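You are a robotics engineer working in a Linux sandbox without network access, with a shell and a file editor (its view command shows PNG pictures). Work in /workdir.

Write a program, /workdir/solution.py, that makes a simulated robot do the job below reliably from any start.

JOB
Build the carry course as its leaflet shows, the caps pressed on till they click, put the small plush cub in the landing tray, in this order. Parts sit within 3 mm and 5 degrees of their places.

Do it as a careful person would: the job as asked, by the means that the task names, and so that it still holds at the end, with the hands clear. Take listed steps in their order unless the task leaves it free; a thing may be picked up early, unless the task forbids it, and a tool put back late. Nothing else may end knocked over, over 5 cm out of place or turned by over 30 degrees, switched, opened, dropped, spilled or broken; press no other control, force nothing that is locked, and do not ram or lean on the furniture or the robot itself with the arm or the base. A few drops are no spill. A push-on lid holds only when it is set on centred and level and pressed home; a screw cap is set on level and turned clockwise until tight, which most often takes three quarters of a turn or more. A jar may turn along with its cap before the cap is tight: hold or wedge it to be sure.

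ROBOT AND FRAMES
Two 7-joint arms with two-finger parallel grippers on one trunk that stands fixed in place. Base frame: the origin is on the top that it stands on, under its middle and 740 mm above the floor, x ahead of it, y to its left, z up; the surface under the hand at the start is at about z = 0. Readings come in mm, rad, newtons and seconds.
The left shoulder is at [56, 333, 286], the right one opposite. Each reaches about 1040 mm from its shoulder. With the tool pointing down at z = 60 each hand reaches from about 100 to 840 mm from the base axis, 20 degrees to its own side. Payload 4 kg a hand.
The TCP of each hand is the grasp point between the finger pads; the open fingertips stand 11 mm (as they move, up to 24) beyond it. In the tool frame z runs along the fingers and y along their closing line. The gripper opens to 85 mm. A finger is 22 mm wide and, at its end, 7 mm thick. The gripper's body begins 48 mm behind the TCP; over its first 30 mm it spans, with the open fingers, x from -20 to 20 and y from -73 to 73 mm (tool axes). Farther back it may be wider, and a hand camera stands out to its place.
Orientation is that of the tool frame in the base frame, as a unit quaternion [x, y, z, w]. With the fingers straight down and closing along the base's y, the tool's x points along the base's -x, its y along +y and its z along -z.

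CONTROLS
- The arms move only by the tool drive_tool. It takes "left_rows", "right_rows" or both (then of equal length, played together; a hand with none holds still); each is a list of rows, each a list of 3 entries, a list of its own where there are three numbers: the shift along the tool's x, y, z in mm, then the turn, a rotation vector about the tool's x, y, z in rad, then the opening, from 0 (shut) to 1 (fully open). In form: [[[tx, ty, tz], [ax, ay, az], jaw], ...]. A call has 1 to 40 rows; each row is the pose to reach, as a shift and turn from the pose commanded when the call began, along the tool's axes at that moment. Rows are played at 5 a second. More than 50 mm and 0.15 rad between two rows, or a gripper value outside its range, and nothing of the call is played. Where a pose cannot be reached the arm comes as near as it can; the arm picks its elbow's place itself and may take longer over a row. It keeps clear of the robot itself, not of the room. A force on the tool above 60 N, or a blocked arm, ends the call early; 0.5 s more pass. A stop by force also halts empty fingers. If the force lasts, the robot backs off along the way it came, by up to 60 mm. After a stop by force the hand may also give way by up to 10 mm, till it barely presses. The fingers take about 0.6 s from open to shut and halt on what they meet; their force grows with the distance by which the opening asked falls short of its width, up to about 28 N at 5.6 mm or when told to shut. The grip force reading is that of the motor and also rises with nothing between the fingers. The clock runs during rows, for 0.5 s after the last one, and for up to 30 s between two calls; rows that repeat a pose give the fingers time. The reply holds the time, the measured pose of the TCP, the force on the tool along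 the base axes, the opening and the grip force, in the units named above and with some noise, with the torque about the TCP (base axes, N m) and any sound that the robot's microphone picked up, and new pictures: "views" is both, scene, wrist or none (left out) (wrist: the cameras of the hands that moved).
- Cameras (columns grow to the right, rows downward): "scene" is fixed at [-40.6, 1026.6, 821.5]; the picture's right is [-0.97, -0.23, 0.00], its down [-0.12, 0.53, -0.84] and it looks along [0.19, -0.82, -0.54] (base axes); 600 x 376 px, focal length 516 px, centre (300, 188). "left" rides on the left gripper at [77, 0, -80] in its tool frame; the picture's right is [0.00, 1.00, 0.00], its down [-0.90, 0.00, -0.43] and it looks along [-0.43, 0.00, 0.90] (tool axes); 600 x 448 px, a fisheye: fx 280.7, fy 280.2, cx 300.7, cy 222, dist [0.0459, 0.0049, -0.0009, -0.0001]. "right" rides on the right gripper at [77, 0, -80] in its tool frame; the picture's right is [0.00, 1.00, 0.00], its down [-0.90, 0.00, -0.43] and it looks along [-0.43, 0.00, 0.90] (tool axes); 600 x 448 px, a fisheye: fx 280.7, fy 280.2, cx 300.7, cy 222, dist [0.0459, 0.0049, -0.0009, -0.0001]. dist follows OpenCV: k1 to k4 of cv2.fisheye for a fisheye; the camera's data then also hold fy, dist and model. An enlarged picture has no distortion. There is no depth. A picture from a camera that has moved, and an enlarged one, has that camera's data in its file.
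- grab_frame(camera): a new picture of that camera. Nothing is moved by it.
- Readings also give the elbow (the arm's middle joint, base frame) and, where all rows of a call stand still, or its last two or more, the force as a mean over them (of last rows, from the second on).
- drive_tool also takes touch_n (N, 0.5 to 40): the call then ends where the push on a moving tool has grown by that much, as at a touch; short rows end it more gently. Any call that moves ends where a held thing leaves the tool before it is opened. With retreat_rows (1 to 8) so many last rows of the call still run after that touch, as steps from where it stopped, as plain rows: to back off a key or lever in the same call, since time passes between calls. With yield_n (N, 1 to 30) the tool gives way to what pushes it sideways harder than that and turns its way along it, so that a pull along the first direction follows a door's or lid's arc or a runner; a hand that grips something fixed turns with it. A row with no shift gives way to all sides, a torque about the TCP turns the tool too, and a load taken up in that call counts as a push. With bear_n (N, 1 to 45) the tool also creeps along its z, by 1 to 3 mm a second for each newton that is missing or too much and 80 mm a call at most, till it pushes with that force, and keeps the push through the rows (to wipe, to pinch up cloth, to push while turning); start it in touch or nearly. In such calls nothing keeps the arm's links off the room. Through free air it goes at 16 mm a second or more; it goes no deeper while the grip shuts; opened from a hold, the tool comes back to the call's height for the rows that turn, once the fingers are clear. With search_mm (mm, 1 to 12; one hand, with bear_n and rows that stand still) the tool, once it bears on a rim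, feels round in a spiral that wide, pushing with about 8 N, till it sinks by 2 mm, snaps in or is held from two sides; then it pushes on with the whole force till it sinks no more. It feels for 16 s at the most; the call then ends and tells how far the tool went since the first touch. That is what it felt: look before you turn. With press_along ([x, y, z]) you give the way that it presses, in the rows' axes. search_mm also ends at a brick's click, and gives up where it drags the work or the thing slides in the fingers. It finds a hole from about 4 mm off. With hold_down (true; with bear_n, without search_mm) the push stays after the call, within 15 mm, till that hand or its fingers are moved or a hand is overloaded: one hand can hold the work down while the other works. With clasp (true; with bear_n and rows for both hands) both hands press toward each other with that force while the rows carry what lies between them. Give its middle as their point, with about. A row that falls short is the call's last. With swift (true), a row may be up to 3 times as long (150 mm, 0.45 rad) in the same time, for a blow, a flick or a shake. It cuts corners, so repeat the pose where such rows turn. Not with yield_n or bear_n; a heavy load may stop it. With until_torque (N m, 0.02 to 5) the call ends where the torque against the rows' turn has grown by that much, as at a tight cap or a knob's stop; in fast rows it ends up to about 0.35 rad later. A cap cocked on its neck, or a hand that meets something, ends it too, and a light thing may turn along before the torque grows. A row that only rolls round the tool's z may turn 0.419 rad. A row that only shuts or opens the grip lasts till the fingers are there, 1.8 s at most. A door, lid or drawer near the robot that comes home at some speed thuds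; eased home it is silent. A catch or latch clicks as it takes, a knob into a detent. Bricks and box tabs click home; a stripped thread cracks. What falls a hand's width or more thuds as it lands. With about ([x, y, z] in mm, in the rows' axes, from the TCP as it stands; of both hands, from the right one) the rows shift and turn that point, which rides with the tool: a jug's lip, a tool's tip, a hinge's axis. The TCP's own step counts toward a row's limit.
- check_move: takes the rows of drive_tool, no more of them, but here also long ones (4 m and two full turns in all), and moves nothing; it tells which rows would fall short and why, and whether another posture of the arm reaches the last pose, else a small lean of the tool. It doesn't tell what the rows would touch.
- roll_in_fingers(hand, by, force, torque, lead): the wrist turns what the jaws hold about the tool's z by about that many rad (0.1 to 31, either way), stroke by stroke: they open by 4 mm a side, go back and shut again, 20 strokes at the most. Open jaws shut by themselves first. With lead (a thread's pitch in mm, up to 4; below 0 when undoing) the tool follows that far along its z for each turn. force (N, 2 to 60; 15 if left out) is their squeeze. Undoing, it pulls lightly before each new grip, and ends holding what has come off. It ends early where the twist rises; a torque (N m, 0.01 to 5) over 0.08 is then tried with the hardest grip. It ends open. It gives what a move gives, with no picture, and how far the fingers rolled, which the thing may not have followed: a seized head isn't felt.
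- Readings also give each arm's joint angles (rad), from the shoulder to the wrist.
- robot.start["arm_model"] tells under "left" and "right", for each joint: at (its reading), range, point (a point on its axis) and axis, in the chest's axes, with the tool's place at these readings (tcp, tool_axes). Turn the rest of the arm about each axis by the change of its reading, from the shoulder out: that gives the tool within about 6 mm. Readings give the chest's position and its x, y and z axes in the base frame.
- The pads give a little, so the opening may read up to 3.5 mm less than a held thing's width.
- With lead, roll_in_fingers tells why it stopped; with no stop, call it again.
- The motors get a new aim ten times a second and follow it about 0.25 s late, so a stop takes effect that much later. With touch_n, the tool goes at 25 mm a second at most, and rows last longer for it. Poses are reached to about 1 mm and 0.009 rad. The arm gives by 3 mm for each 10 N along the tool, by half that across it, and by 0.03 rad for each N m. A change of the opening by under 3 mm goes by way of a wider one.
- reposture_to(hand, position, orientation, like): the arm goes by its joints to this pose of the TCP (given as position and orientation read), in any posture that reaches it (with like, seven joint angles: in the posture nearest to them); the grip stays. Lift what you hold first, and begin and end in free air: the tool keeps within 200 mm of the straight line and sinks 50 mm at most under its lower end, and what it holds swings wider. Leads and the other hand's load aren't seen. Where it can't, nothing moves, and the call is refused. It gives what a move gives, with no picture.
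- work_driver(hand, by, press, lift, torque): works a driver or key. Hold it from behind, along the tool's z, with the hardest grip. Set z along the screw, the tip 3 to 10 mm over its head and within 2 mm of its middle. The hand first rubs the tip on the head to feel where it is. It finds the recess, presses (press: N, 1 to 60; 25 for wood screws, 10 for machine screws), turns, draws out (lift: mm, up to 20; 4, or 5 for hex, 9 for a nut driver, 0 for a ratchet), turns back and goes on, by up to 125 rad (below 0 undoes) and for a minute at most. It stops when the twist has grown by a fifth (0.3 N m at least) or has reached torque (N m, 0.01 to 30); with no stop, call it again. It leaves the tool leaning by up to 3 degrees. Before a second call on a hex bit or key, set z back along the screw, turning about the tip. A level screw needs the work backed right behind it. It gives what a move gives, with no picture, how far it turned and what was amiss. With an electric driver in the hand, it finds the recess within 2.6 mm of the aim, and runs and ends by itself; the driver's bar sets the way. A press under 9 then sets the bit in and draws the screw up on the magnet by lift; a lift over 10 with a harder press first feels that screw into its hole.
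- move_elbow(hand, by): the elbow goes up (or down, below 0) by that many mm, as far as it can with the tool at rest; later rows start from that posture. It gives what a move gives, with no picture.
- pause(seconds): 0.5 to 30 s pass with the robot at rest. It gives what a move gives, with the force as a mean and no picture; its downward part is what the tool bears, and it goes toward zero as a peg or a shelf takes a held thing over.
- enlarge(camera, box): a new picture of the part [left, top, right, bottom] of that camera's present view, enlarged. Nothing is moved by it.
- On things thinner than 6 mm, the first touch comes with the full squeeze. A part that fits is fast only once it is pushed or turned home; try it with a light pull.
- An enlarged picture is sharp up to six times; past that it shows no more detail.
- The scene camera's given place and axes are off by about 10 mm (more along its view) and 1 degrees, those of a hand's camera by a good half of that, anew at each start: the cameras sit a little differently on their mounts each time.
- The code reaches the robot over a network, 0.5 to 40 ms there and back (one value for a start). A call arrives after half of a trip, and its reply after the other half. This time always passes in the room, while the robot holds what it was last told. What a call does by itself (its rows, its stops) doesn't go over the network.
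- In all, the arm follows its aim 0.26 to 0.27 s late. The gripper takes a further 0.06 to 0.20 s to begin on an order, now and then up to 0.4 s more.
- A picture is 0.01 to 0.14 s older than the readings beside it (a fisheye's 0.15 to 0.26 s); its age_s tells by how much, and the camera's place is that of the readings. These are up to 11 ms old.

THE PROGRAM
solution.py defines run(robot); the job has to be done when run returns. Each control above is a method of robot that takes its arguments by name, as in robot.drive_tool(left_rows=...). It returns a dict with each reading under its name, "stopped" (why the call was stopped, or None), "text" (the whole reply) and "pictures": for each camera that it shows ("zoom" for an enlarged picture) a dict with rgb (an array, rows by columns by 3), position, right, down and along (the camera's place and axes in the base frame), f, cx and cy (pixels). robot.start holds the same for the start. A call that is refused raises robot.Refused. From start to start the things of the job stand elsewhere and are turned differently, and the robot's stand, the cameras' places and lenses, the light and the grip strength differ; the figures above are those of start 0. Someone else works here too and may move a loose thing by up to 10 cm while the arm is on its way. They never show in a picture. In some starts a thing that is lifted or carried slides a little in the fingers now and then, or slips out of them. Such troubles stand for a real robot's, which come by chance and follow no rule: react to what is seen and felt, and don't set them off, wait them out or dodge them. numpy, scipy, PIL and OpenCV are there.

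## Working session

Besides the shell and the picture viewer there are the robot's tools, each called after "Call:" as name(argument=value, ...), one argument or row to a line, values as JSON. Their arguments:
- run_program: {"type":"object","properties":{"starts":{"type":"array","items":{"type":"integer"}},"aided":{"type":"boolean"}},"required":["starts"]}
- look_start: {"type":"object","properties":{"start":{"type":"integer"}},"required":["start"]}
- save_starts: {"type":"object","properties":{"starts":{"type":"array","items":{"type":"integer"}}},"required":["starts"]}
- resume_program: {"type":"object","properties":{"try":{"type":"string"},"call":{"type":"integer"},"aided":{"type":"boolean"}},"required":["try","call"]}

Start 0 reads:
time: 0.0
left_position: [426.6, 337.4, 314.2]
left_orientation: [0.0, 1.0, 0.0, 0.001]
left_force: [0.3, -0.3, -0.9]
left_ft_torque: [-0.03, -0.01, 0.01]
left_finger_gap: 85.3
left_grasp_force: 0.2
left_joint angles: [-0.991, 0.55, -1.529, 1.649, 0.552, 1.482, 2.557]
left_elbow: [166.9, 516.6, 648.3]
right_position: [375.9, -15.3, 340.5]
right_orientation: [0.0, 1.0, 0.0, 0.0]
right_force: [0.1, -0.3, 0.2]
right_ft_torque: [-0.03, 0.0, 0.02]
right_finger_gap: 85.2
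right_grasp_force: 0.1
right_joint angles: [0.782, 0.323, 0.0, 1.36, 0.0, 1.459, 2.361]
right_elbow: [160.6, -241.9, 687.4]
chest position: [-0.1, -0.1, 285.9]
chest axes: [[1.0, -0.0004, 0.0], [0.0004, 1.0, 0.0], [0.0, 0.0, 1.0]]
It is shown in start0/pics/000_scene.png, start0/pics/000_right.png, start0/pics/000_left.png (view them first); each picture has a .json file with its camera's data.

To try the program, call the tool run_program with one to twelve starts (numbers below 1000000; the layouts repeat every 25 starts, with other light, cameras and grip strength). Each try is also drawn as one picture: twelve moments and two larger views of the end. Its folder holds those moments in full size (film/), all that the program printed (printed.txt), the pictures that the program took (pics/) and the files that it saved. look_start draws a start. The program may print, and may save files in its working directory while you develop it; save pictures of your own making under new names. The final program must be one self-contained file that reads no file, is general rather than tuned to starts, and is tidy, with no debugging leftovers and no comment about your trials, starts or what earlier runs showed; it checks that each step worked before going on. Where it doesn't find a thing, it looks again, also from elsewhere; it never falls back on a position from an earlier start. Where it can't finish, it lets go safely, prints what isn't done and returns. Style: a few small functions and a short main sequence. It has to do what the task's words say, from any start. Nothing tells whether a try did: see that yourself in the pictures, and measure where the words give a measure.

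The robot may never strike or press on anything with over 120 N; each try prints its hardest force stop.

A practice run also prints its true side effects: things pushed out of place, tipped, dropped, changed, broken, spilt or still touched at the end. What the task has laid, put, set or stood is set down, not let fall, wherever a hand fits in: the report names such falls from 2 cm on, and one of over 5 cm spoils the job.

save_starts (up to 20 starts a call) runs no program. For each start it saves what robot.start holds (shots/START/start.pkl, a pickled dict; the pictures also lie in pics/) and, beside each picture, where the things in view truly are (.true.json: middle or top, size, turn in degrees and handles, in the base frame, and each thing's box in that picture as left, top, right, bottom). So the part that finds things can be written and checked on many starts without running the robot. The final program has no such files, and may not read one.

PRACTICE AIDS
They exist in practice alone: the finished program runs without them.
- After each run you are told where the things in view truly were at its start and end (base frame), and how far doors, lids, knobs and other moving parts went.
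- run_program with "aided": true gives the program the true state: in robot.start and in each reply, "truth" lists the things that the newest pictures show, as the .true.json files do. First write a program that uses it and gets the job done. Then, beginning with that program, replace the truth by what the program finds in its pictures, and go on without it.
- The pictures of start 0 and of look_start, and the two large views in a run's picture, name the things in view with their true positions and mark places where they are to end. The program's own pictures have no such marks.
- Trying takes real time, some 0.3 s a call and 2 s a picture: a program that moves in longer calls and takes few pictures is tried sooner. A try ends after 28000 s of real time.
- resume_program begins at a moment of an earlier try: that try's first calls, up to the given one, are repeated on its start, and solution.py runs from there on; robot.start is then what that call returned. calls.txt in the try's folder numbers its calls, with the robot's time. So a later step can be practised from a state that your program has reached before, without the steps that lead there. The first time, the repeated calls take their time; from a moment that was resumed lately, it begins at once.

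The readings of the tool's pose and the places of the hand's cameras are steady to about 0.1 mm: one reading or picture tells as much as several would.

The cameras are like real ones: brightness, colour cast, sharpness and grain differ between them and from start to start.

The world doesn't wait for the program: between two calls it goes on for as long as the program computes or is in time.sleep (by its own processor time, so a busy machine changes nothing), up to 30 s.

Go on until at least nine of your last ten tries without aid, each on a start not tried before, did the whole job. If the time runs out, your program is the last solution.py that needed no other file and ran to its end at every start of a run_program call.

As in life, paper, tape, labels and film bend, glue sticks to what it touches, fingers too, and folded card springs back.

```bash
cd /workdir; ls -laR . | head -50; cat start0/pics/*.json; nproc; free -g
```

```text
.:
total 16
drwxr-xr-x  4 agent agent 4096 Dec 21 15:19 .
drwxr-xr-x 22 root  root  4096 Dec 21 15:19 ..
drwxr-xr-x  2 agent agent 4096 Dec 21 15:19 pics
drwxr-xr-x  3 agent agent 4096 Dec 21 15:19 start0

./pics:
total 8
drwxr-xr-x 2 agent agent 4096 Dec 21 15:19 .
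drwxr-xr-x 4 agent agent 4096 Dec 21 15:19 ..

./start0:
total 12
drwxr-xr-x 3 agent agent 4096 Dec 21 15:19 .
drwxr-xr-x 4 agent agent 4096 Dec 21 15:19 ..
drwxr-xr-x 2 agent agent 4096 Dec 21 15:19 pics

./start0/pics:
total 1060
drwxr-xr-x 2 agent agent   4096 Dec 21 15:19 .
drwxr-xr-x 3 agent agent   4096 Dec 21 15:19 ..
-rw-r--r-- 1 agent agent    270 Jan  1  1970 000_left.json
-rw-r--r-- 1 agent agent 327635 Jan  1  1970 000_left.png
-rw-r--r-- 1 agent agent    271 Jan  1  1970 000_right.json
-rw-r--r-- 1 agent agent 359736 Jan  1  1970 000_right.png
-rw-r--r-- 1 agent agent    197 Jan  1  1970 000_scene.json
-rw-r--r-- 1 agent agent 374294 Jan  1  1970 000_scene.png
{"position": [349.2, 338.0, 393.7], "right": [0.0001, 1.0, -0.0004], "down": [0.9017, 0.0001, 0.4324], "along": [0.4324, -0.0004, -0.9017], "f": 280.7, "cx": 300.7, "cy": 222.0, "fy": 280.2, "dist": [0.0459, 0.0049, -0.0009, -0.0001], "model": "fisheye", "age_s": 0.207}{"position": [299.7, -14.8, 420.0], "right": [0.0007, 1.0, -0.0003], "down": [0.9024, -0.0005, 0.4309], "along": [0.4309, -0.0005, -0.9024], "f": 280.7, "cx": 300.7, "cy": 222.0, "fy": 280.2, "dist": [0.0459, 0.0049, -0.0009, -0.0001], "model": "fisheye", "age_s": 0.245}{"position": [-40.6, 1026.6, 821.5], "right": [-0.9741, -0.2263, 0.0], "down": [-0.1224, 0.5272, -0.8409], "along": [0.1903, -0.8191, -0.5412], "f": 516.5, "cx": 300.0, "cy": 188.0, "age_s": 0.013}2
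               total        used        free      shared  buff/cache   available
Mem:               3           0           3           0           0           3
Swap:              0           0           0
```

View /workdir/start0/pics/000_scene.png

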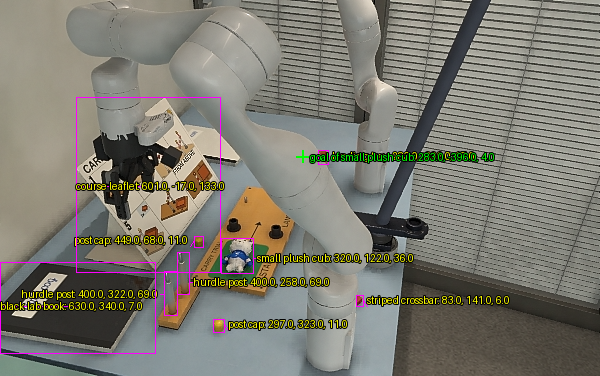

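View /workdir/start0/pics/000_right.png

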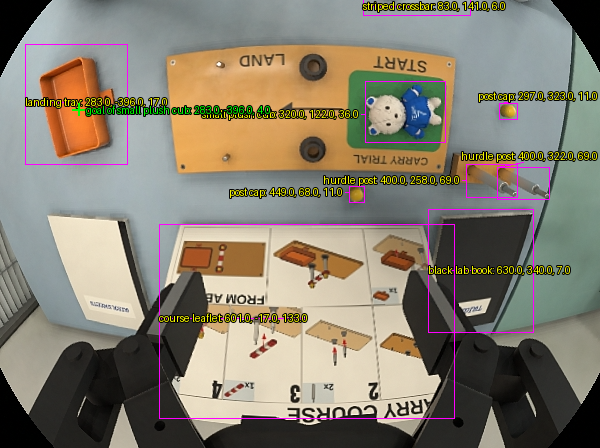

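View /workdir/start0/pics/000_left.png

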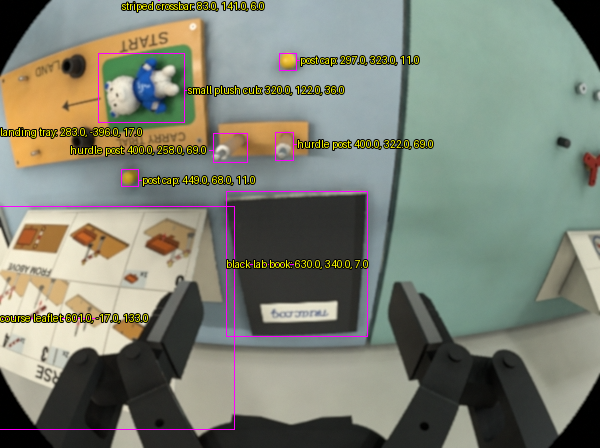

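Call:
save_starts(
  starts=[0,1,2,3,4,5,6,7,8,9,10,11,12,13,14,15,16,17,18,19],
)

```text
shots/0: start.pkl, pics/000_scene.true.json, pics/000_right.true.json, pics/000_left.true.json
shots/1: start.pkl, pics/000_scene.true.json, pics/000_right.true.json, pics/000_left.true.json
shots/2: start.pkl, pics/000_scene.true.json, pics/000_right.true.json, pics/000_left.true.json
shots/3: start.pkl, pics/000_scene.true.json, pics/000_right.true.json, pics/000_left.true.json
shots/4: start.pkl, pics/000_scene.true.json, pics/000_right.true.json, pics/000_left.true.json
shots/5: start.pkl, pics/000_scene.true.json, pics/000_right.true.json, pics/000_left.true.json
shots/6: start.pkl, pics/000_scene.true.json, pics/000_right.true.json, pics/000_left.true.json
shots/7: start.pkl, pics/000_scene.true.json, pics/000_right.true.json, pics/000_left.true.json
shots/8: start.pkl, pics/000_scene.true.json, pics/000_right.true.json, pics/000_left.true.json
shots/9: start.pkl, pics/000_scene.true.json, pics/000_right.true.json, pics/000_left.true.json
shots/10: start.pkl, pics/000_scene.true.json, pics/000_right.true.json, pics/000_left.true.json
shots/11: start.pkl, pics/000_scene.true.json, pics/000_right.true.json, pics/000_left.true.json
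shots/12: start.pkl, pics/000_scene.true.json, pics/000_right.true.json, pics/000_left.true.json
shots/13: start.pkl, pics/000_scene.true.json, pics/000_right.true.json, pics/000_left.true.json
shots/14: start.pkl, pics/000_scene.true.json, pics/000_right.true.json, pics/000_left.true.json
shots/15: start.pkl, pics/000_scene.true.json, pics/000_right.true.json, pics/000_left.true.json
shots/16: start.pkl, pics/000_scene.true.json, pics/000_right.true.json, pics/000_left.true.json
shots/17: start.pkl, pics/000_scene.true.json, pics/000_right.true.json, pics/000_left.true.json
shots/18: start.pkl, pics/000_scene.true.json, pics/000_right.true.json, pics/000_left.true.json
shots/19: start.pkl, pics/000_scene.true.json, pics/000_right.true.json, pics/000_left.true.json
```

```bash
cd /workdir; ls shots | head -30; ls -R shots/0; cat shots/0/pics/*.true.json; python3 -c "
import pickle
d=pickle.load(open('shots/0/start.pkl','rb'))
for k,v in d.items():
    if k!='pictures': print(k,v)
"; python3 -V; pip list 2>/dev/null
```

```text
0
1
10
11
12
13
14
15
16
17
18
19
2
3
4
5
6
7
8
9
shots/0:
pics
start.pkl

shots/0/pics:
000_left.json
000_left.png
000_left.true.json
000_right.json
000_right.png
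000_right.true.json
000_scene.json
000_scene.png
000_scene.true.json
{"time_s": 0.0, "things": [{"name": "hurdle post", "centre": [400.0, 322.0, 69.0], "size": [16.0, 16.0, 130.0], "yaw": -90.0, "tilt": 0, "foot_top_z": [4.0, 134.0], "box": [275, 132, 293, 160]}, {"name": "hurdle post", "centre": [400.0, 258.0, 69.0], "size": [16.0, 16.0, 130.0], "yaw": -90.0, "tilt": 0, "foot_top_z": [4.0, 134.0], "box": [213, 133, 247, 162]}, {"name": "striped crossbar", "centre": [83.0, 141.0, 6.0], "size": [22.0, 150.0, 12.0], "yaw": -121.0, "tilt": 0, "foot_top_z": [0.0, 12.0], "box": [122, -106, 196, -13]}, {"name": "landing tray", "centre": [283.0, -396.0, 17.0], "size": [150.0, 157.0, 34.0], "yaw": -175.0, "tilt": 0, "foot_top_z": [0.0, 34.0], "box": [-35, 97, -8, 156]}, {"name": "post cap", "centre": [297.0, 323.0, 11.0], "size": [21.0, 21.0, 22.0], "yaw": -62.0, "tilt": 0, "foot_top_z": [0.0, 22.0], "box": [279, 53, 296, 70]}, {"name": "post cap", "centre": [449.0, 68.0, 11.0], "size": [21.0, 21.0, 22.0], "yaw": 142.0, "tilt": 0, "foot_top_z": [0.0, 22.0], "box": [121, 169, 138, 186]}, {"name": "small plush cub", "centre": [320.0, 122.0, 36.0], "corners": [[303.0, 74.0, 39.0], [351.0, 80.0, 38.0], [329.0, 180.0, 40.0], [295.0, 176.0, 35.0]], "top_z": 62.0, "box": [98, 53, 184, 122]}, {"name": "landing tray", "top": [283.0, -396.0, 4.0], "size": [138.0, 96.0], "yaw": -175.0}, {"name": "course leaflet", "centre": [601.0, -17.0, 133.0], "size": [420.0, 193.0, 265.0], "yaw": -91.0, "tilt": 0, "foot_top_z": [0.0, 265.0], "box": [-38, 206, 234, 429]}, {"name": "black lab book", "centre": [630.0, 340.0, 7.0], "size": [210.0, 290.0, 14.0], "yaw": -87.0, "tilt": 0, "foot_top_z": [0.0, 14.0], "box": [226, 191, 367, 336]}]}{"time_s": 0.0, "things": [{"name": "hurdle post", "centre": [400.0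, 322.0, 69.0], "size": [16.0, 16.0, 130.0], "yaw": -90.0, "tilt": 0, "foot_top_z": [4.0, 134.0], "box": [497, 167, 549, 199]}, {"name": "hurdle post", "centre": [400.0, 258.0, 69.0], "size": [16.0, 16.0, 130.0], "yaw": -90.0, "tilt": 0, "foot_top_z": [4.0, 134.0], "box": [466, 164, 517, 197]}, {"name": "striped crossbar", "centre": [83.0, 141.0, 6.0], "size": [22.0, 150.0, 12.0], "yaw": -121.0, "tilt": 0, "foot_top_z": [0.0, 12.0], "box": [363, -90, 470, 15]}, {"name": "landing tray", "centre": [283.0, -396.0, 17.0], "size": [150.0, 157.0, 34.0], "yaw": -175.0, "tilt": 0, "foot_top_z": [0.0, 34.0], "box": [25, 44, 127, 164]}, {"name": "post cap", "centre": [297.0, 323.0, 11.0], "size": [21.0, 21.0, 22.0], "yaw": -62.0, "tilt": 0, "foot_top_z": [0.0, 22.0], "box": [499, 103, 517, 119]}, {"name": "post cap", "centre": [449.0, 68.0, 11.0], "size": [21.0, 21.0, 22.0], "yaw": 142.0, "tilt": 0, "foot_top_z": [0.0, 22.0], "box": [349, 186, 364, 202]}, {"name": "small plush cub", "centre": [320.0, 122.0, 36.0], "corners": [[303.0, 74.0, 39.0], [351.0, 80.0, 38.0], [329.0, 180.0, 40.0], [295.0, 176.0, 35.0]], "top_z": 62.0, "box": [365, 81, 445, 142]}, {"name": "landing tray", "top": [283.0, -396.0, 4.0], "size": [138.0, 96.0], "yaw": -175.0}, {"name": "course leaflet", "centre": [601.0, -17.0, 133.0], "size": [420.0, 193.0, 265.0], "yaw": -91.0, "tilt": 0, "foot_top_z": [0.0, 265.0], "box": [159, 224, 454, 418]}, {"name": "black lab book", "centre": [630.0, 340.0, 7.0], "size": [210.0, 290.0, 14.0], "yaw": -87.0, "tilt": 0, "foot_top_z": [0.0, 14.0], "box": [428, 209, 533, 332]}]}{"time_s": 0.0, "things": [{"name": "hurdle post", "centre": [400.0, 322.0, 69.0], "size": [16.0, 16.0, 130.0], "yaw": -90.0, "tilt": 0, "foot_top_z": [4.0, 134.0], "box": [164, 271, 177, 315]}, {"name":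 "hurdle post", "centre": [400.0, 258.0, 69.0], "size": [16.0, 16.0, 130.0], "yaw": -90.0, "tilt": 0, "foot_top_z": [4.0, 134.0], "box": [177, 252, 189, 294]}, {"name": "striped crossbar", "centre": [83.0, 141.0, 6.0], "size": [22.0, 150.0, 12.0], "yaw": -121.0, "tilt": 0, "foot_top_z": [0.0, 12.0], "box": [356, 295, 363, 306]}, {"name": "landing tray", "centre": [283.0, -396.0, 17.0], "size": [150.0, 157.0, 34.0], "yaw": -175.0, "tilt": 0, "foot_top_z": [0.0, 34.0], "box": [318, 150, 328, 164]}, {"name": "post cap", "centre": [297.0, 323.0, 11.0], "size": [21.0, 21.0, 22.0], "yaw": -62.0, "tilt": 0, "foot_top_z": [0.0, 22.0], "box": [213, 319, 224, 332]}, {"name": "post cap", "centre": [449.0, 68.0, 11.0], "size": [21.0, 21.0, 22.0], "yaw": 142.0, "tilt": 0, "foot_top_z": [0.0, 22.0], "box": [194, 236, 203, 247]}, {"name": "small plush cub", "centre": [320.0, 122.0, 36.0], "corners": [[303.0, 74.0, 39.0], [351.0, 80.0, 38.0], [329.0, 180.0, 40.0], [295.0, 176.0, 35.0]], "top_z": 62.0, "box": [221, 238, 253, 273]}, {"name": "landing tray", "top": [283.0, -396.0, 4.0], "size": [138.0, 96.0], "yaw": -175.0}, {"name": "course leaflet", "centre": [601.0, -17.0, 133.0], "size": [420.0, 193.0, 265.0], "yaw": -91.0, "tilt": 0, "foot_top_z": [0.0, 265.0], "box": [76, 97, 220, 272]}, {"name": "black lab book", "centre": [630.0, 340.0, 7.0], "size": [210.0, 290.0, 14.0], "yaw": -87.0, "tilt": 0, "foot_top_z": [0.0, 14.0], "box": [0, 262, 155, 353]}]}stopped None
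text time: 0.0
left_position: [426.6, 337.4, 314.2]
left_orientation: [0.0, 1.0, 0.0, 0.001]
left_force: [0.3, -0.3, -0.9]
left_ft_torque: [-0.03, -0.01, 0.01]
left_finger_gap: 85.3
left_grasp_force: 0.2
left_joint angles: [-0.991, 0.55, -1.529, 1.649, 0.552, 1.482, 2.557]
left_elbow: [166.9, 516.6, 648.3]
right_position: [375.9, -15.3, 340.5]
right_orientation: [0.0, 1.0, 0.0, 0.0]
right_force: [0.1, -0.3, 0.2]
right_ft_torque: [-0.03, 0.0, 0.02]
right_finger_gap: 85.2
right_grasp_force: 0.1
right_joint angles: [0.782, 0.323, 0.0, 1.36, 0.0, 1.459, 2.361]
right_elbow: [160.6, -241.9, 687.4]
chest position: [-0.1, -0.1, 285.9]
chest axes: [[1.0, -0.0004, 0.0], [0.0004, 1.0, 0.0], [0.0, 0.0, 1.0]]
time 0.0
left_position [426.6, 337.4, 314.2]
left_orientation [0.0, 1.0, 0.0, 0.001]
left_force [0.3, -0.3, -0.9]
left_ft_torque [-0.03, -0.01, 0.01]
left_finger_gap 85.3
left_grasp_force 0.2
left_joint angles [-0.991, 0.55, -1.529, 1.649, 0.552, 1.482, 2.557]
left_elbow [166.9, 516.6, 648.3]
right_position [375.9, -15.3, 340.5]
right_orientation [0.0, 1.0, 0.0, 0.0]
right_force [0.1, -0.3, 0.2]
right_ft_torque [-0.03, 0.0, 0.02]
right_finger_gap 85.2
right_grasp_force 0.1
right_joint angles [0.782, 0.323, 0.0, 1.36, 0.0, 1.459, 2.361]
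right_elbow [160.6, -241.9, 687.4]
chest position [-0.1, -0.1, 285.9]
chest axes [[1.0, -0.0004, 0.0], [0.0004, 1.0, 0.0], [0.0, 0.0, 1.0]]
arm_model {'left': {'at': [-0.9917, 0.54908, -1.52961, 1.64934, 0.5517, 1.48091, 2.55638], 'range': [[-3.05433, 3.05433], [-2.19911, 2.19911], [-3.05433, 3.05433], [0.03491, 2.53073], [-3.05433, 3.05433], [-2.04204, 2.04204], [-3.05433, 3.05433]], 'point': [[60.0, 330.0, -128.3], [55.5, 332.9, 0.0], [110.3, 428.3, 179.5], [167.6, 515.5, 362.3], [337.9, 396.2, 347.2], [425.8, 337.8, 337.8], [426.0, 337.6, 170.3]], 'axis': [[0.0, 0.0, -1.0], [-0.837, 0.5472, 0.0], [0.2856, 0.4368, 0.853], [0.4319, 0.7359, -0.5215], [0.8305, -0.55, -0.0884], [0.5522, 0.8337, 0.0008], [0.0015, -0.0001, -1.0]], 'slides': [False, False, False, False, False, False, False], 'tcp': [426.2, 337.6, 28.3], 'tool_axes': [[-1.0, -0.0003, -0.0015], [-0.0003, 1.0, -0.0001], [0.0015, -0.0001, -1.0]]}, 'right': {'at': [0.78103, 0.32306, 0.00052, 1.35926, -0.00017, 1.4591, 2.36073], 'range': [[-3.05433, 3.05433], [-2.19911, 2.19911], [-3.05433, 3.05433], [0.03491, 2.53073], [-3.05433, 3.05433], [-2.04204, 2.04204], [-3.05433, 3.05433]], 'point': [[60.0, -330.0, -128.3], [63.8, -333.8, 0.0], [115.7, -291.3, 199.5], [158.6, -239.8, 399.0], [301.3, -89.5, 375.8], [376.0, -15.3, 364.1], [375.9, -15.2, 196.6]], 'axis': [[0.0, 0.0, 1.0], [-0.704, 0.7102, 0.0], [-0.2254, -0.2235, -0.9483], [-0.7037, 0.7105, -0.0002], [-0.7061, -0.6993, 0.1113], [-0.7036, 0.7106, 0.0001], [0.0, -0.0001, 1.0]], 'slides': [False, False, False, False, False, False, False], 'tcp': [375.9, -15.1, 54.6], 'tool_axes': [[-1.0, 0.0004, 0.0], [0.0004, 1.0, 0.0001], [0.0, 0.0001, -1.0]]}}
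Python 3.13.15
```

```bash
cd /workdir; cat > solution.py <<'E'
def run(robot):
    r = robot.enlarge(camera="scene", box=[70, 90, 230, 280])
    print(r["text"])
    r = robot.enlarge(camera="right", box=[150, 215, 460, 430])
    print(r["text"])
    print({k:v for k,v in r["pictures"]["zoom"].items() if k!='rgb'}, r["pictures"]["zoom"]["rgb"].shape)
    r = robot.enlarge(camera="right", box=[150, 30, 460, 200])
    # tilt the right hand toward the leaflet
    rows=[[[10*i,0,-3*i],[0,-0.05*i,0],1] for i in range(1,11)]
    r = robot.drive_tool(right_rows=rows, views="both")
    print(r["text"])
    r = robot.enlarge(camera="right", box=[150, 100, 450, 324])
    r = robot.enlarge(camera="right", box=[150, 120, 310, 240])
    r = robot.enlarge(camera="right", box=[290, 120, 450, 240])
    r = robot.enlarge(camera="right", box=[150, 200, 310, 320])
    r = robot.enlarge(camera="right", box=[290, 200, 450, 320])
E
python3 - <<'E'
import json,glob
for s in range(20):
    T={}
    for c in ['scene','left','right']:
        for t in json.load(open(f'shots/{s}/pics/000_{c}.true.json'))['things']:
            k=(t['name'],tuple(t.get('centre',t.get('top'))))
            T.setdefault(k,[t,''])[1]+=c[0]
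    print('---',s)
    for k,(t,c) in sorted(T.items()):
        if 'top' in t: continue
        print('  ',k,t.get('size'),t.get('yaw'),c)
E
```

```text
--- 0
   ('black lab book', (630.0, 340.0, 7.0)) [210.0, 290.0, 14.0] -87.0 slr
   ('course leaflet', (601.0, -17.0, 133.0)) [420.0, 193.0, 265.0] -91.0 slr
   ('hurdle post', (400.0, 258.0, 69.0)) [16.0, 16.0, 130.0] -90.0 slr
   ('hurdle post', (400.0, 322.0, 69.0)) [16.0, 16.0, 130.0] -90.0 slr
   ('landing tray', (283.0, -396.0, 17.0)) [150.0, 157.0, 34.0] -175.0 slr
   ('post cap', (297.0, 323.0, 11.0)) [21.0, 21.0, 22.0] -62.0 slr
   ('post cap', (449.0, 68.0, 11.0)) [21.0, 21.0, 22.0] 142.0 slr
   ('small plush cub', (320.0, 122.0, 36.0)) None None slr
   ('striped crossbar', (83.0, 141.0, 6.0)) [22.0, 150.0, 12.0] -121.0 slr
--- 1
   ('black lab book', (630.0, 340.0, 7.0)) [210.0, 290.0, 14.0] -87.0 slr
   ('course leaflet', (613.0, -22.0, 133.0)) [420.0, 193.0, 265.0] -91.0 slr
   ('hurdle post', (400.0, 258.0, 69.0)) [16.0, 16.0, 130.0] -90.0 slr
   ('hurdle post', (400.0, 322.0, 69.0)) [16.0, 16.0, 130.0] -90.0 slr
   ('landing tray', (302.0, -408.0, 17.0)) [150.0, 157.0, 34.0] -43.0 slr
   ('post cap', (328.0, 365.0, 11.0)) [21.0, 21.0, 22.0] 172.0 slr
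   ('post cap', (464.0, 101.0, 11.0)) [21.0, 21.0, 22.0] -85.0 slr
   ('small plush cub', (320.0, 122.0, 36.0)) None None slr
   ('striped crossbar', (274.0, 296.0, 6.0)) [22.0, 150.0, 12.0] 71.0 slr
--- 2
   ('black lab book', (630.0, 340.0, 7.0)) [210.0, 290.0, 14.0] -87.0 slr
   ('course leaflet', (598.0, -18.0, 133.0)) [420.0, 193.0, 265.0] -93.0 slr
   ('hurdle post', (400.0, 258.0, 69.0)) [16.0, 16.0, 130.0] -90.0 slr
   ('hurdle post', (400.0, 322.0, 69.0)) [16.0, 16.0, 130.0] -90.0 slr
   ('landing tray', (356.0, -364.0, 17.0)) [150.0, 157.0, 34.0] -113.0 slr
   ('post cap', (243.0, 402.0, 11.0)) [21.0, 21.0, 22.0] 64.0 slr
   ('post cap', (443.0, 108.0, 11.0)) [21.0, 21.0, 22.0] 143.0 slr
   ('small plush cub', (320.0, 122.0, 36.0)) None None slr
   ('striped crossbar', (67.0, 163.0, 6.0)) [22.0, 150.0, 12.0] 151.0 slr
--- 3
   ('black lab book', (530.0, 340.0, 7.0)) [210.0, 290.0, 14.0] -87.0 slr
   ('course leaflet', (542.0, -23.0, 133.0)) [420.0, 193.0, 265.0] -81.0 slr
   ('hurdle post', (300.0, 258.0, 69.0)) [16.0, 16.0, 130.0] -90.0 slr
   ('hurdle post', (300.0, 322.0, 69.0)) [16.0, 16.0, 130.0] -90.0 slr
   ('landing tray', (258.0, -345.0, 17.0)) [150.0, 157.0, 34.0] 22.0 slr
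   ('post cap', (44.0, 110.0, 11.0)) [21.0, 21.0, 22.0] 164.0 slr
   ('post cap', (337.0, 372.0, 11.0)) [21.0, 21.0, 22.0] 62.0 slr
   ('small plush cub', (220.0, 122.0, 36.0)) None None slr
   ('striped crossbar', (191.0, 366.0, 6.0)) [22.0, 150.0, 12.0] 132.0 slr
--- 4
   ('black lab book', (630.0, 340.0, 7.0)) [210.0, 290.0, 14.0] -87.0 slr
   ('course leaflet', (612.0, -20.0, 133.0)) [420.0, 193.0, 265.0] -88.0 slr
   ('hurdle post', (400.0, 258.0, 69.0)) [16.0, 16.0, 130.0] -90.0 slr
   ('hurdle post', (400.0, 322.0, 69.0)) [16.0, 16.0, 130.0] -90.0 slr
   ('landing tray', (300.0, -400.0, 17.0)) [150.0, 157.0, 34.0] 81.0 slr
   ('post cap', (402.0, 386.0, 11.0)) [21.0, 21.0, 22.0] 167.0 slr
   ('post cap', (449.0, 292.0, 11.0)) [21.0, 21.0, 22.0] -12.0 slr
   ('small plush cub', (320.0, 122.0, 36.0)) None None slr
   ('striped crossbar', (257.0, 326.0, 6.0)) [22.0, 150.0, 12.0] 88.0 slr
--- 5
   ('black lab book', (630.0, 340.0, 7.0)) [210.0, 290.0, 14.0] -87.0 slr
   ('course leaflet', (532.0, -41.0, 133.0)) [420.0, 193.0, 265.0] -90.0 slr
   ('hurdle post', (400.0, 258.0, 69.0)) [16.0, 16.0, 130.0] -90.0 slr
   ('hurdle post', (400.0, 322.0, 69.0)) [16.0, 16.0, 130.0] -90.0 slr
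   ('landing tray', (259.0, -415.0, 17.0)) [150.0, 157.0, 34.0] 9.0 slr
   ('post cap', (83.0, 182.0, 11.0)) [21.0, 21.0, 22.0] 63.0 slr
   ('post cap', (154.0, 363.0, 11.0)) [21.0, 21.0, 22.0] 167.0 slr
   ('small plush cub', (320.0, 122.0, 36.0)) None None slr
   ('striped crossbar', (285.0, 349.0, 6.0)) [22.0, 150.0, 12.0] 16.0 slr
--- 6
   ('black lab book', (630.0, 340.0, 7.0)) [210.0, 290.0, 14.0] -87.0 slr
   ('course leaflet', (578.0, -33.0, 133.0)) [420.0, 193.0, 265.0] -97.0 slr
   ('hurdle post', (400.0, 258.0, 69.0)) [16.0, 16.0, 130.0] -90.0 slr
   ('hurdle post', (400.0, 322.0, 69.0)) [16.0, 16.0, 130.0] -90.0 slr
   ('landing tray', (282.0, -353.0, 17.0)) [150.0, 157.0, 34.0] -170.0 slr
   ('post cap', (324.0, 256.0, 11.0)) [21.0, 21.0, 22.0] 72.0 slr
   ('post cap', (361.0, 401.0, 11.0)) [21.0, 21.0, 22.0] -53.0 slr
   ('small plush cub', (320.0, 122.0, 36.0)) None None slr
   ('striped crossbar', (230.0, 329.0, 6.0)) [22.0, 150.0, 12.0] -174.0 slr
--- 7
   ('black lab book', (630.0, 340.0, 7.0)) [210.0, 290.0, 14.0] -87.0 slr
   ('course leaflet', (638.0, -68.0, 133.0)) [420.0, 193.0, 265.0] -92.0 slr
   ('hurdle post', (400.0, 258.0, 69.0)) [16.0, 16.0, 130.0] -90.0 slr
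   ('hurdle post', (400.0, 322.0, 69.0)) [16.0, 16.0, 130.0] -90.0 slr
   ('landing tray', (317.0, -364.0, 17.0)) [150.0, 157.0, 34.0] 70.0 slr
   ('post cap', (443.0, 97.0, 11.0)) [21.0, 21.0, 22.0] -65.0 slr
   ('post cap', (450.0, 242.0, 11.0)) [21.0, 21.0, 22.0] -94.0 slr
   ('small plush cub', (320.0, 122.0, 36.0)) None None slr
   ('striped crossbar', (312.0, 361.0, 6.0)) [22.0, 150.0, 12.0] -10.0 slr
--- 8
   ('black lab book', (630.0, 340.0, 7.0)) [210.0, 290.0, 14.0] -87.0 slr
   ('course leaflet', (599.0, -30.0, 133.0)) [420.0, 193.0, 265.0] -89.0 slr
   ('hurdle post', (400.0, 258.0, 69.0)) [16.0, 16.0, 130.0] -90.0 slr
   ('hurdle post', (400.0, 322.0, 69.0)) [16.0, 16.0, 130.0] -90.0 slr
   ('landing tray', (353.0, -361.0, 17.0)) [150.0, 157.0, 34.0] 62.0 slr
   ('post cap', (300.0, 307.0, 11.0)) [21.0, 21.0, 22.0] -125.0 slr
   ('post cap', (343.0, 258.0, 11.0)) [21.0, 21.0, 22.0] 18.0 slr
   ('small plush cub', (320.0, 122.0, 36.0)) None None slr
   ('striped crossbar', (216.0, 320.0, 6.0)) [22.0, 150.0, 12.0] -162.0 slr
--- 9
   ('black lab book', (530.0, 340.0, 7.0)) [210.0, 290.0, 14.0] -87.0 slr
   ('course leaflet', (527.0, -64.0, 133.0)) [420.0, 193.0, 265.0] -90.0 slr
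   ('hurdle post', (300.0, 258.0, 69.0)) [16.0, 16.0, 130.0] -90.0 slr
   ('hurdle post', (300.0, 322.0, 69.0)) [16.0, 16.0, 130.0] -90.0 slr
   ('landing tray', (253.0, -417.0, 17.0)) [150.0, 157.0, 34.0] -17.0 slr
   ('post cap', (-21.0, 306.0, 11.0)) [21.0, 21.0, 22.0] -90.0 slr
   ('post cap', (390.0, 98.0, 11.0)) [21.0, 21.0, 22.0] -23.0 slr
   ('small plush cub', (220.0, 122.0, 36.0)) None None slr
   ('striped crossbar', (343.0, 286.0, 6.0)) [22.0, 150.0, 12.0] 174.0 slr
--- 10
   ('black lab book', (630.0, 340.0, 7.0)) [210.0, 290.0, 14.0] -87.0 slr
   ('course leaflet', (639.0, -51.0, 133.0)) [420.0, 193.0, 265.0] -98.0 slr
   ('hurdle post', (400.0, 258.0, 69.0)) [16.0, 16.0, 130.0] -90.0 slr
   ('hurdle post', (400.0, 322.0, 69.0)) [16.0, 16.0, 130.0] -90.0 slr
   ('landing tray', (358.0, -404.0, 17.0)) [150.0, 157.0, 34.0] -98.0 slr
   ('post cap', (177.0, -11.0, 11.0)) [21.0, 21.0, 22.0] -143.0 slr
   ('post cap', (483.0, 97.0, 11.0)) [21.0, 21.0, 22.0] -32.0 slr
   ('small plush cub', (320.0, 122.0, 36.0)) None None slr
   ('striped crossbar', (135.0, 209.0, 6.0)) [22.0, 150.0, 12.0] -167.0 slr
--- 11
   ('black lab book', (630.0, 340.0, 7.0)) [210.0, 290.0, 14.0] -87.0 slr
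   ('course leaflet', (639.0, -47.0, 133.0)) [420.0, 193.0, 265.0] -84.0 slr
   ('hurdle post', (400.0, 258.0, 69.0)) [16.0, 16.0, 130.0] -90.0 slr
   ('hurdle post', (400.0, 322.0, 69.0)) [16.0, 16.0, 130.0] -90.0 slr
   ('landing tray', (340.0, -381.0, 17.0)) [150.0, 157.0, 34.0] 150.0 slr
   ('post cap', (398.0, 220.0, 12.0)) [21.0, 21.0, 22.0] 143.0 slr
   ('post cap', (466.0, -28.0, 11.0)) [21.0, 21.0, 22.0] -55.0 slr
   ('small plush cub', (320.0, 122.0, 36.0)) None None slr
   ('striped crossbar', (325.0, 306.0, 6.0)) [22.0, 150.0, 12.0] -173.0 slr
--- 12
   ('black lab book', (630.0, 340.0, 7.0)) [210.0, 290.0, 14.0] -87.0 slr
   ('course leaflet', (645.0, -45.0, 133.0)) [420.0, 193.0, 265.0] -92.0 slr
   ('hurdle post', (400.0, 258.0, 69.0)) [16.0, 16.0, 130.0] -90.0 slr
   ('hurdle post', (400.0, 322.0, 69.0)) [16.0, 16.0, 130.0] -90.0 slr
   ('landing tray', (351.0, -377.0, 17.0)) [150.0, 157.0, 34.0] 162.0 slr
   ('post cap', (104.0, 143.0, 11.0)) [21.0, 21.0, 22.0] -42.0 slr
   ('post cap', (440.0, 154.0, 11.0)) [21.0, 21.0, 22.0] -42.0 slr
   ('small plush cub', (320.0, 122.0, 36.0)) None None slr
   ('striped crossbar', (210.0, 343.0, 6.0)) [22.0, 150.0, 12.0] 27.0 slr
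--- 13
   ('black lab book', (630.0, 340.0, 7.0)) [210.0, 290.0, 14.0] -87.0 slr
   ('course leaflet', (579.0, -30.0, 133.0)) [420.0, 193.0, 265.0] -92.0 slr
   ('hurdle post', (400.0, 258.0, 69.0)) [16.0, 16.0, 130.0] -90.0 slr
   ('hurdle post', (400.0, 322.0, 69.0)) [16.0, 16.0, 130.0] -90.0 slr
   ('landing tray', (262.0, -352.0, 17.0)) [150.0, 157.0, 34.0] 15.0 slr
   ('post cap', (206.0, 327.0, 11.0)) [21.0, 21.0, 22.0] 40.0 slr
   ('post cap', (425.0, 204.0, 11.0)) [21.0, 21.0, 22.0] -123.0 slr
   ('small plush cub', (320.0, 122.0, 36.0)) None None slr
   ('striped crossbar', (335.0, 357.0, 6.0)) [22.0, 150.0, 12.0] -175.0 slr
--- 14
   ('course leaflet', (619.0, -44.0, 133.0)) [420.0, 193.0, 265.0] -82.0 slr
   ('hurdle post', (400.0, 258.0, 69.0)) [16.0, 16.0, 130.0] -90.0 slr
   ('hurdle post', (400.0, 322.0, 69.0)) [16.0, 16.0, 130.0] -90.0 slr
   ('landing tray', (263.0, -372.0, 17.0)) [150.0, 157.0, 34.0] -163.0 slr
   ('post cap', (199.0, -33.0, 11.0)) [21.0, 21.0, 22.0] -9.0 slr
   ('post cap', (282.0, 428.0, 11.0)) [21.0, 21.0, 22.0] -136.0 slr
   ('small plush cub', (320.0, 122.0, 36.0)) None None slr
   ('striped crossbar', (228.0, 282.0, 6.0)) [22.0, 150.0, 12.0] -102.0 slr
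--- 15
   ('black lab book', (630.0, 340.0, 7.0)) [210.0, 290.0, 14.0] -87.0 slr
   ('course leaflet', (634.0, -50.0, 133.0)) [420.0, 193.0, 265.0] -109.0 slr
   ('hurdle post', (400.0, 258.0, 69.0)) [16.0, 16.0, 130.0] -90.0 slr
   ('hurdle post', (400.0, 322.0, 69.0)) [16.0, 16.0, 130.0] -90.0 slr
   ('landing tray', (225.0, -381.0, 17.0)) [150.0, 157.0, 34.0] -91.0 slr
   ('post cap', (171.0, 158.0, 11.0)) [21.0, 21.0, 22.0] -156.0 slr
   ('post cap', (194.0, 56.0, 11.0)) [21.0, 21.0, 22.0] -30.0 slr
   ('small plush cub', (320.0, 122.0, 36.0)) None None slr
   ('striped crossbar', (232.0, 345.0, 6.0)) [22.0, 150.0, 12.0] -89.0 slr
--- 16
   ('black lab book', (630.0, 340.0, 7.0)) [210.0, 290.0, 14.0] -87.0 slr
   ('course leaflet', (570.0, -58.0, 133.0)) [420.0, 193.0, 265.0] -103.0 slr
   ('hurdle post', (400.0, 258.0, 69.0)) [16.0, 16.0, 130.0] -90.0 slr
   ('hurdle post', (400.0, 322.0, 69.0)) [16.0, 16.0, 130.0] -90.0 slr
   ('landing tray', (239.0, -394.0, 17.0)) [150.0, 157.0, 34.0] 81.0 slr
   ('post cap', (194.0, -38.0, 11.0)) [21.0, 21.0, 22.0] -23.0 slr
   ('post cap', (231.0, 341.0, 11.0)) [21.0, 21.0, 22.0] 39.0 slr
   ('small plush cub', (320.0, 122.0, 36.0)) None None slr
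   ('striped crossbar', (71.0, 182.0, 6.0)) [22.0, 150.0, 12.0] 109.0 slr
--- 17
   ('black lab book', (630.0, 340.0, 7.0)) [210.0, 290.0, 14.0] -87.0 slr
   ('course leaflet', (585.0, -78.0, 133.0)) [420.0, 193.0, 265.0] -83.0 slr
   ('hurdle post', (400.0, 258.0, 69.0)) [16.0, 16.0, 130.0] -90.0 slr
   ('hurdle post', (400.0, 322.0, 69.0)) [16.0, 16.0, 130.0] -90.0 slr
   ('landing tray', (229.0, -362.0, 17.0)) [150.0, 157.0, 34.0] -29.0 slr
   ('post cap', (393.0, 428.0, 11.0)) [21.0, 21.0, 22.0] -41.0 slr
   ('post cap', (437.0, 344.0, 11.0)) [21.0, 21.0, 22.0] -78.0 slr
   ('small plush cub', (320.0, 122.0, 36.0)) None None slr
   ('striped crossbar', (190.0, 332.0, 6.0)) [22.0, 150.0, 12.0] 130.0 slr
--- 18
   ('black lab book', (630.0, 340.0, 7.0)) [210.0, 290.0, 14.0] -87.0 slr
   ('course leaflet', (625.0, -43.0, 133.0)) [420.0, 193.0, 265.0] -96.0 slr
   ('hurdle post', (400.0, 258.0, 69.0)) [16.0, 16.0, 130.0] -90.0 slr
   ('hurdle post', (400.0, 322.0, 69.0)) [16.0, 16.0, 130.0] -90.0 slr
   ('landing tray', (291.0, -368.0, 17.0)) [150.0, 157.0, 34.0] 138.0 slr
   ('post cap', (159.0, 294.0, 11.0)) [21.0, 21.0, 22.0] -57.0 slr
   ('post cap', (317.0, 317.0, 11.0)) [21.0, 21.0, 22.0] -6.0 slr
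   ('small plush cub', (320.0, 122.0, 36.0)) None None slr
   ('striped crossbar', (459.0, 119.0, 6.0)) [22.0, 150.0, 12.0] -13.0 slr
--- 19
   ('black lab book', (630.0, 340.0, 7.0)) [210.0, 290.0, 14.0] -87.0 slr
   ('course leaflet', (572.0, -55.0, 133.0)) [420.0, 193.0, 265.0] -89.0 slr
   ('hurdle post', (400.0, 258.0, 69.0)) [16.0, 16.0, 130.0] -90.0 slr
   ('hurdle post', (400.0, 322.0, 69.0)) [16.0, 16.0, 130.0] -90.0 slr
   ('landing tray', (358.0, -379.0, 17.0)) [150.0, 157.0, 34.0] 19.0 slr
   ('post cap', (96.0, 11.0, 11.0)) [21.0, 21.0, 22.0] -3.0 slr
   ('post cap', (440.0, 377.0, 11.0)) [21.0, 21.0, 22.0] 19.0 slr
   ('small plush cub', (320.0, 122.0, 36.0)) None None slr
   ('striped crossbar', (268.0, 324.0, 6.0)) [22.0, 150.0, 12.0] 59.0 slr
```

Call:
run_program(
  starts=[0],
)

```text
start 0: the program ran to its end; ended at 3 s after 9 calls; force stops 0; side effects: none; picture: runs/002_start0/film.png
truly, at the start (base frame, mm): hurdle post middle [400.0, 322.0, 69.0], turned -90.0 degrees; hurdle post middle [400.0, 258.0, 69.0], turned -90.0 degrees; striped crossbar middle [83.0, 141.0, 6.0], turned -121.0 degrees; landing tray middle [283.0, -396.0, 17.0], turned -175.0 degrees; post cap middle [297.0, 323.0, 11.0], turned -62.0 degrees; post cap middle [449.0, 68.0, 11.0], turned 142.0 degrees; small plush cub middle [320.0, 122.0, 36.0]; landing tray top [283.0, -396.0, 4.0], turned -175.0 degrees; course leaflet middle [601.0, -17.0, 133.0], turned -91.0 degrees; black lab book middle [630.0, 340.0, 7.0], turned -87.0 degrees
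truly, at the end (base frame, mm): hurdle post middle [400.0, 322.0, 69.0], turned -90.0 degrees; hurdle post middle [400.0, 258.0, 69.0], turned -90.0 degrees; striped crossbar middle [83.0, 141.0, 6.0], turned -121.0 degrees; landing tray middle [283.0, -396.0, 17.0], turned -175.0 degrees; post cap middle [297.0, 323.0, 11.0], turned -62.0 degrees; post cap middle [449.0, 68.0, 11.0], turned 142.0 degrees; small plush cub middle [320.0, 122.0, 36.0]; landing tray top [283.0, -396.0, 4.0], turned -175.0 degrees; black lab book middle [630.0, 340.0, 7.0], turned -87.0 degrees; course leaflet middle [601.0, -17.0, 133.0], turned -91.0 degrees
1.98 times; it has an f, cx and cy of its own
1.45 times; it has an f, cx and cy of its own
{'position': array([299.6, -14.8, 420.1]), 'right': array([-0.e+00,  1.e+00, -1.e-04]), 'down': array([ 0.9025, -0.    ,  0.4306]), 'along': array([ 4.306e-01, -1.000e-04, -9.025e-01]), 'f': 406.7, 'cx': 289.4, 'cy': 102.5, 'age_s': 0.246} (600, 600, 3)
time: 2.7
left_position: [426.6, 337.4, 314.1]
left_orientation: [0.0, 1.0, 0.0, 0.001]
left_force: [-1.4, -0.1, 0.9]
left_ft_torque: [0.0, 0.04, 0.01]
left_finger_gap: 85.3
left_grasp_force: 0.1
left_joint angles: [-0.991, 0.55, -1.529, 1.649, 0.552, 1.482, 2.557]
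left_elbow: [169.3, 514.9, 647.2]
right_position: [275.1, -16.1, 371.0]
right_orientation: [0.002, 0.968, 0.0, 0.249]
right_force: [-0.3, -0.5, -0.3]
right_ft_torque: [0.02, 0.01, -0.02]
right_finger_gap: 85.2
right_grasp_force: 0.1
right_joint angles: [1.176, 0.037, -0.192, 1.74, 0.522, 1.295, 1.644]
right_elbow: [68.9, -318.0, 706.7]
right joints allow a turn about the tool's z of: [4.712, -1.396]
chest position: [-0.1, -0.1, 285.9]
chest axes: [[1.0, 0.0, 0.0], [0.0, 1.0, 0.0], [0.0, 0.0, 1.0]]
```

```bash
cd /workdir; ls -R runs/002_start0; cat runs/002_start0/calls.txt; cat runs/002_start0/pics/*zoom*.json
```

```text
runs/002_start0:
calls.txt
film
film.png
pics
printed.txt
solution.py

runs/002_start0/film:
00_0s.png
01_0s.png
02_0s.png
03_3s.png
04_3s.png
05_3s.png
06_3s.png
07_3s.png
08_3s.png
09_3s.png
10_3s.png
11_3s.png

runs/002_start0/pics:
000_left.json
000_left.png
000_right.json
000_right.png
000_scene.json
000_scene.png
001_zoom.json
001_zoom.png
002_zoom.json
002_zoom.png
003_zoom.json
003_zoom.png
004_right.json
004_right.png
004_scene.json
004_scene.png
005_zoom.json
005_zoom.png
006_zoom.json
006_zoom.png
007_zoom.json
007_zoom.png
008_zoom.json
008_zoom.png
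009_zoom.json
009_zoom.png
1 0.1 s enlarge
2 0.1 s enlarge
3 0.1 s enlarge
4 2.7 s drive_tool
5 2.8 s enlarge
6 2.8 s enlarge
7 2.9 s enlarge
8 2.9 s enlarge
9 3.0 s enlarge
{"position": [-40.6, 1026.6, 821.5], "right": [-0.9741, -0.2263, 0.0], "down": [-0.1224, 0.5272, -0.8409], "along": [0.1903, -0.8191, -0.5412], "f": 1022.2, "cx": 593.7, "cy": 193.9, "age_s": 0.04}{"position": [299.6, -14.8, 420.1], "right": [-0.0, 1.0, -0.0001], "down": [0.9025, -0.0, 0.4306], "along": [0.4306, -0.0001, -0.9025], "f": 406.7, "cx": 289.4, "cy": 102.5, "age_s": 0.246}{"position": [299.6, -14.7, 420.1], "right": [-0.0, 1.0, -0.0001], "down": [0.9025, -0.0, 0.4307], "along": [0.4307, 0.0, -0.9025], "f": 419.9, "cx": 289.5, "cy": 503.7, "age_s": 0.229}{"position": [169.6, -15.6, 403.2], "right": [0.0019, 1.0, -0.0002], "down": [0.582, -0.001, 0.8132], "along": [0.8132, -0.0016, -0.582], "f": 483.9, "cx": 301.4, "cy": 321.9, "age_s": 0.228}{"position": [169.5, -15.5, 403.2], "right": [0.0018, 1.0, -0.0002], "down": [0.5822, -0.0009, 0.8131], "along": [0.8131, -0.0016, -0.5822], "f": 928.8, "cx": 567.9, "cy": 459.8, "age_s": 0.235}{"position": [169.6, -15.5, 403.2], "right": [0.0018, 1.0, -0.0003], "down": [0.5823, -0.0008, 0.8129], "along": [0.8129, -0.0016, -0.5823], "f": 930.7, "cx": 36.8, "cy": 459.7, "age_s": 0.252}{"position": [169.6, -15.4, 403.2], "right": [0.0018, 1.0, -0.0004], "down": [0.5825, -0.0007, 0.8128], "along": [0.8128, -0.0017, -0.5825], "f": 931.9, "cx": 567.8, "cy": 154.7, "age_s": 0.236}{"position": [169.6, -15.4, 403.2], "right": [0.0019, 1.0, -0.0005], "down": [0.5827, -0.0007, 0.8127], "along": [0.8127, -0.0018, -0.5827], "f": 934.6, "cx": 36.6, "cy": 154.7, "age_s": 0.229}
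```

View /workdir/runs/002_start0/film.png

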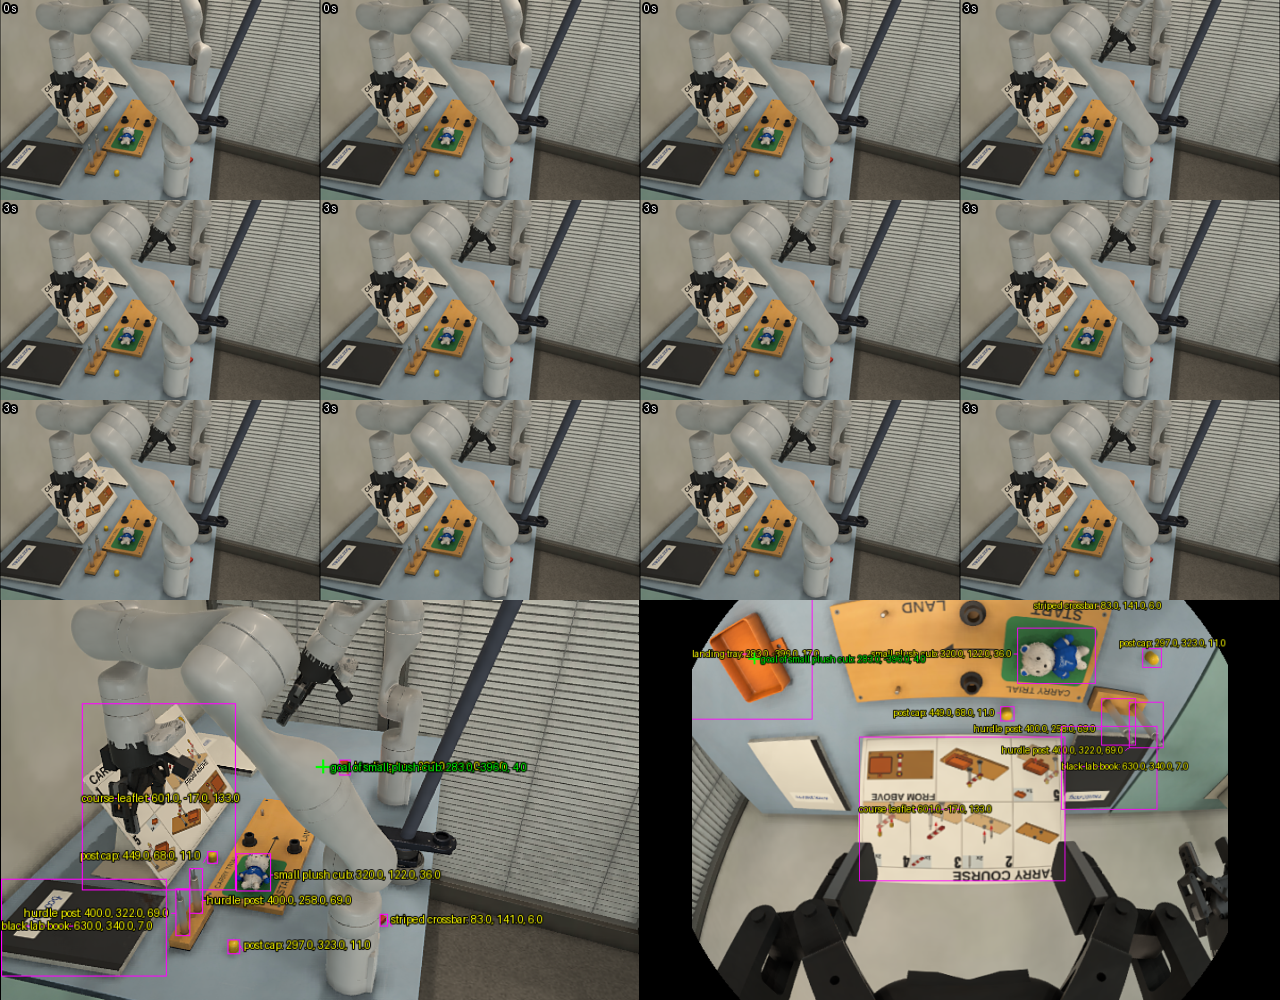

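```bash
cd /workdir; mkdir -p v; python3 -c "
from PIL import Image
p='runs/002_start0/pics/'
im=Image.new('RGB',(1200,1200))
for n,xy in [(9,(0,0)),(8,(600,0)),(7,(0,600)),(6,(600,600))]:
    im.paste(Image.open(p+'%03d_zoom.png'%n).rotate(180),xy)
im.save('v/a.png')
im=Image.new('RGB',(1200,600))
im.paste(Image.open(p+'002_zoom.png').rotate(180),(0,0))
im.paste(Image.open(p+'003_zoom.png').rotate(180),(600,0))
im.save('v/b.png')
"
```

```text
(no output)
```

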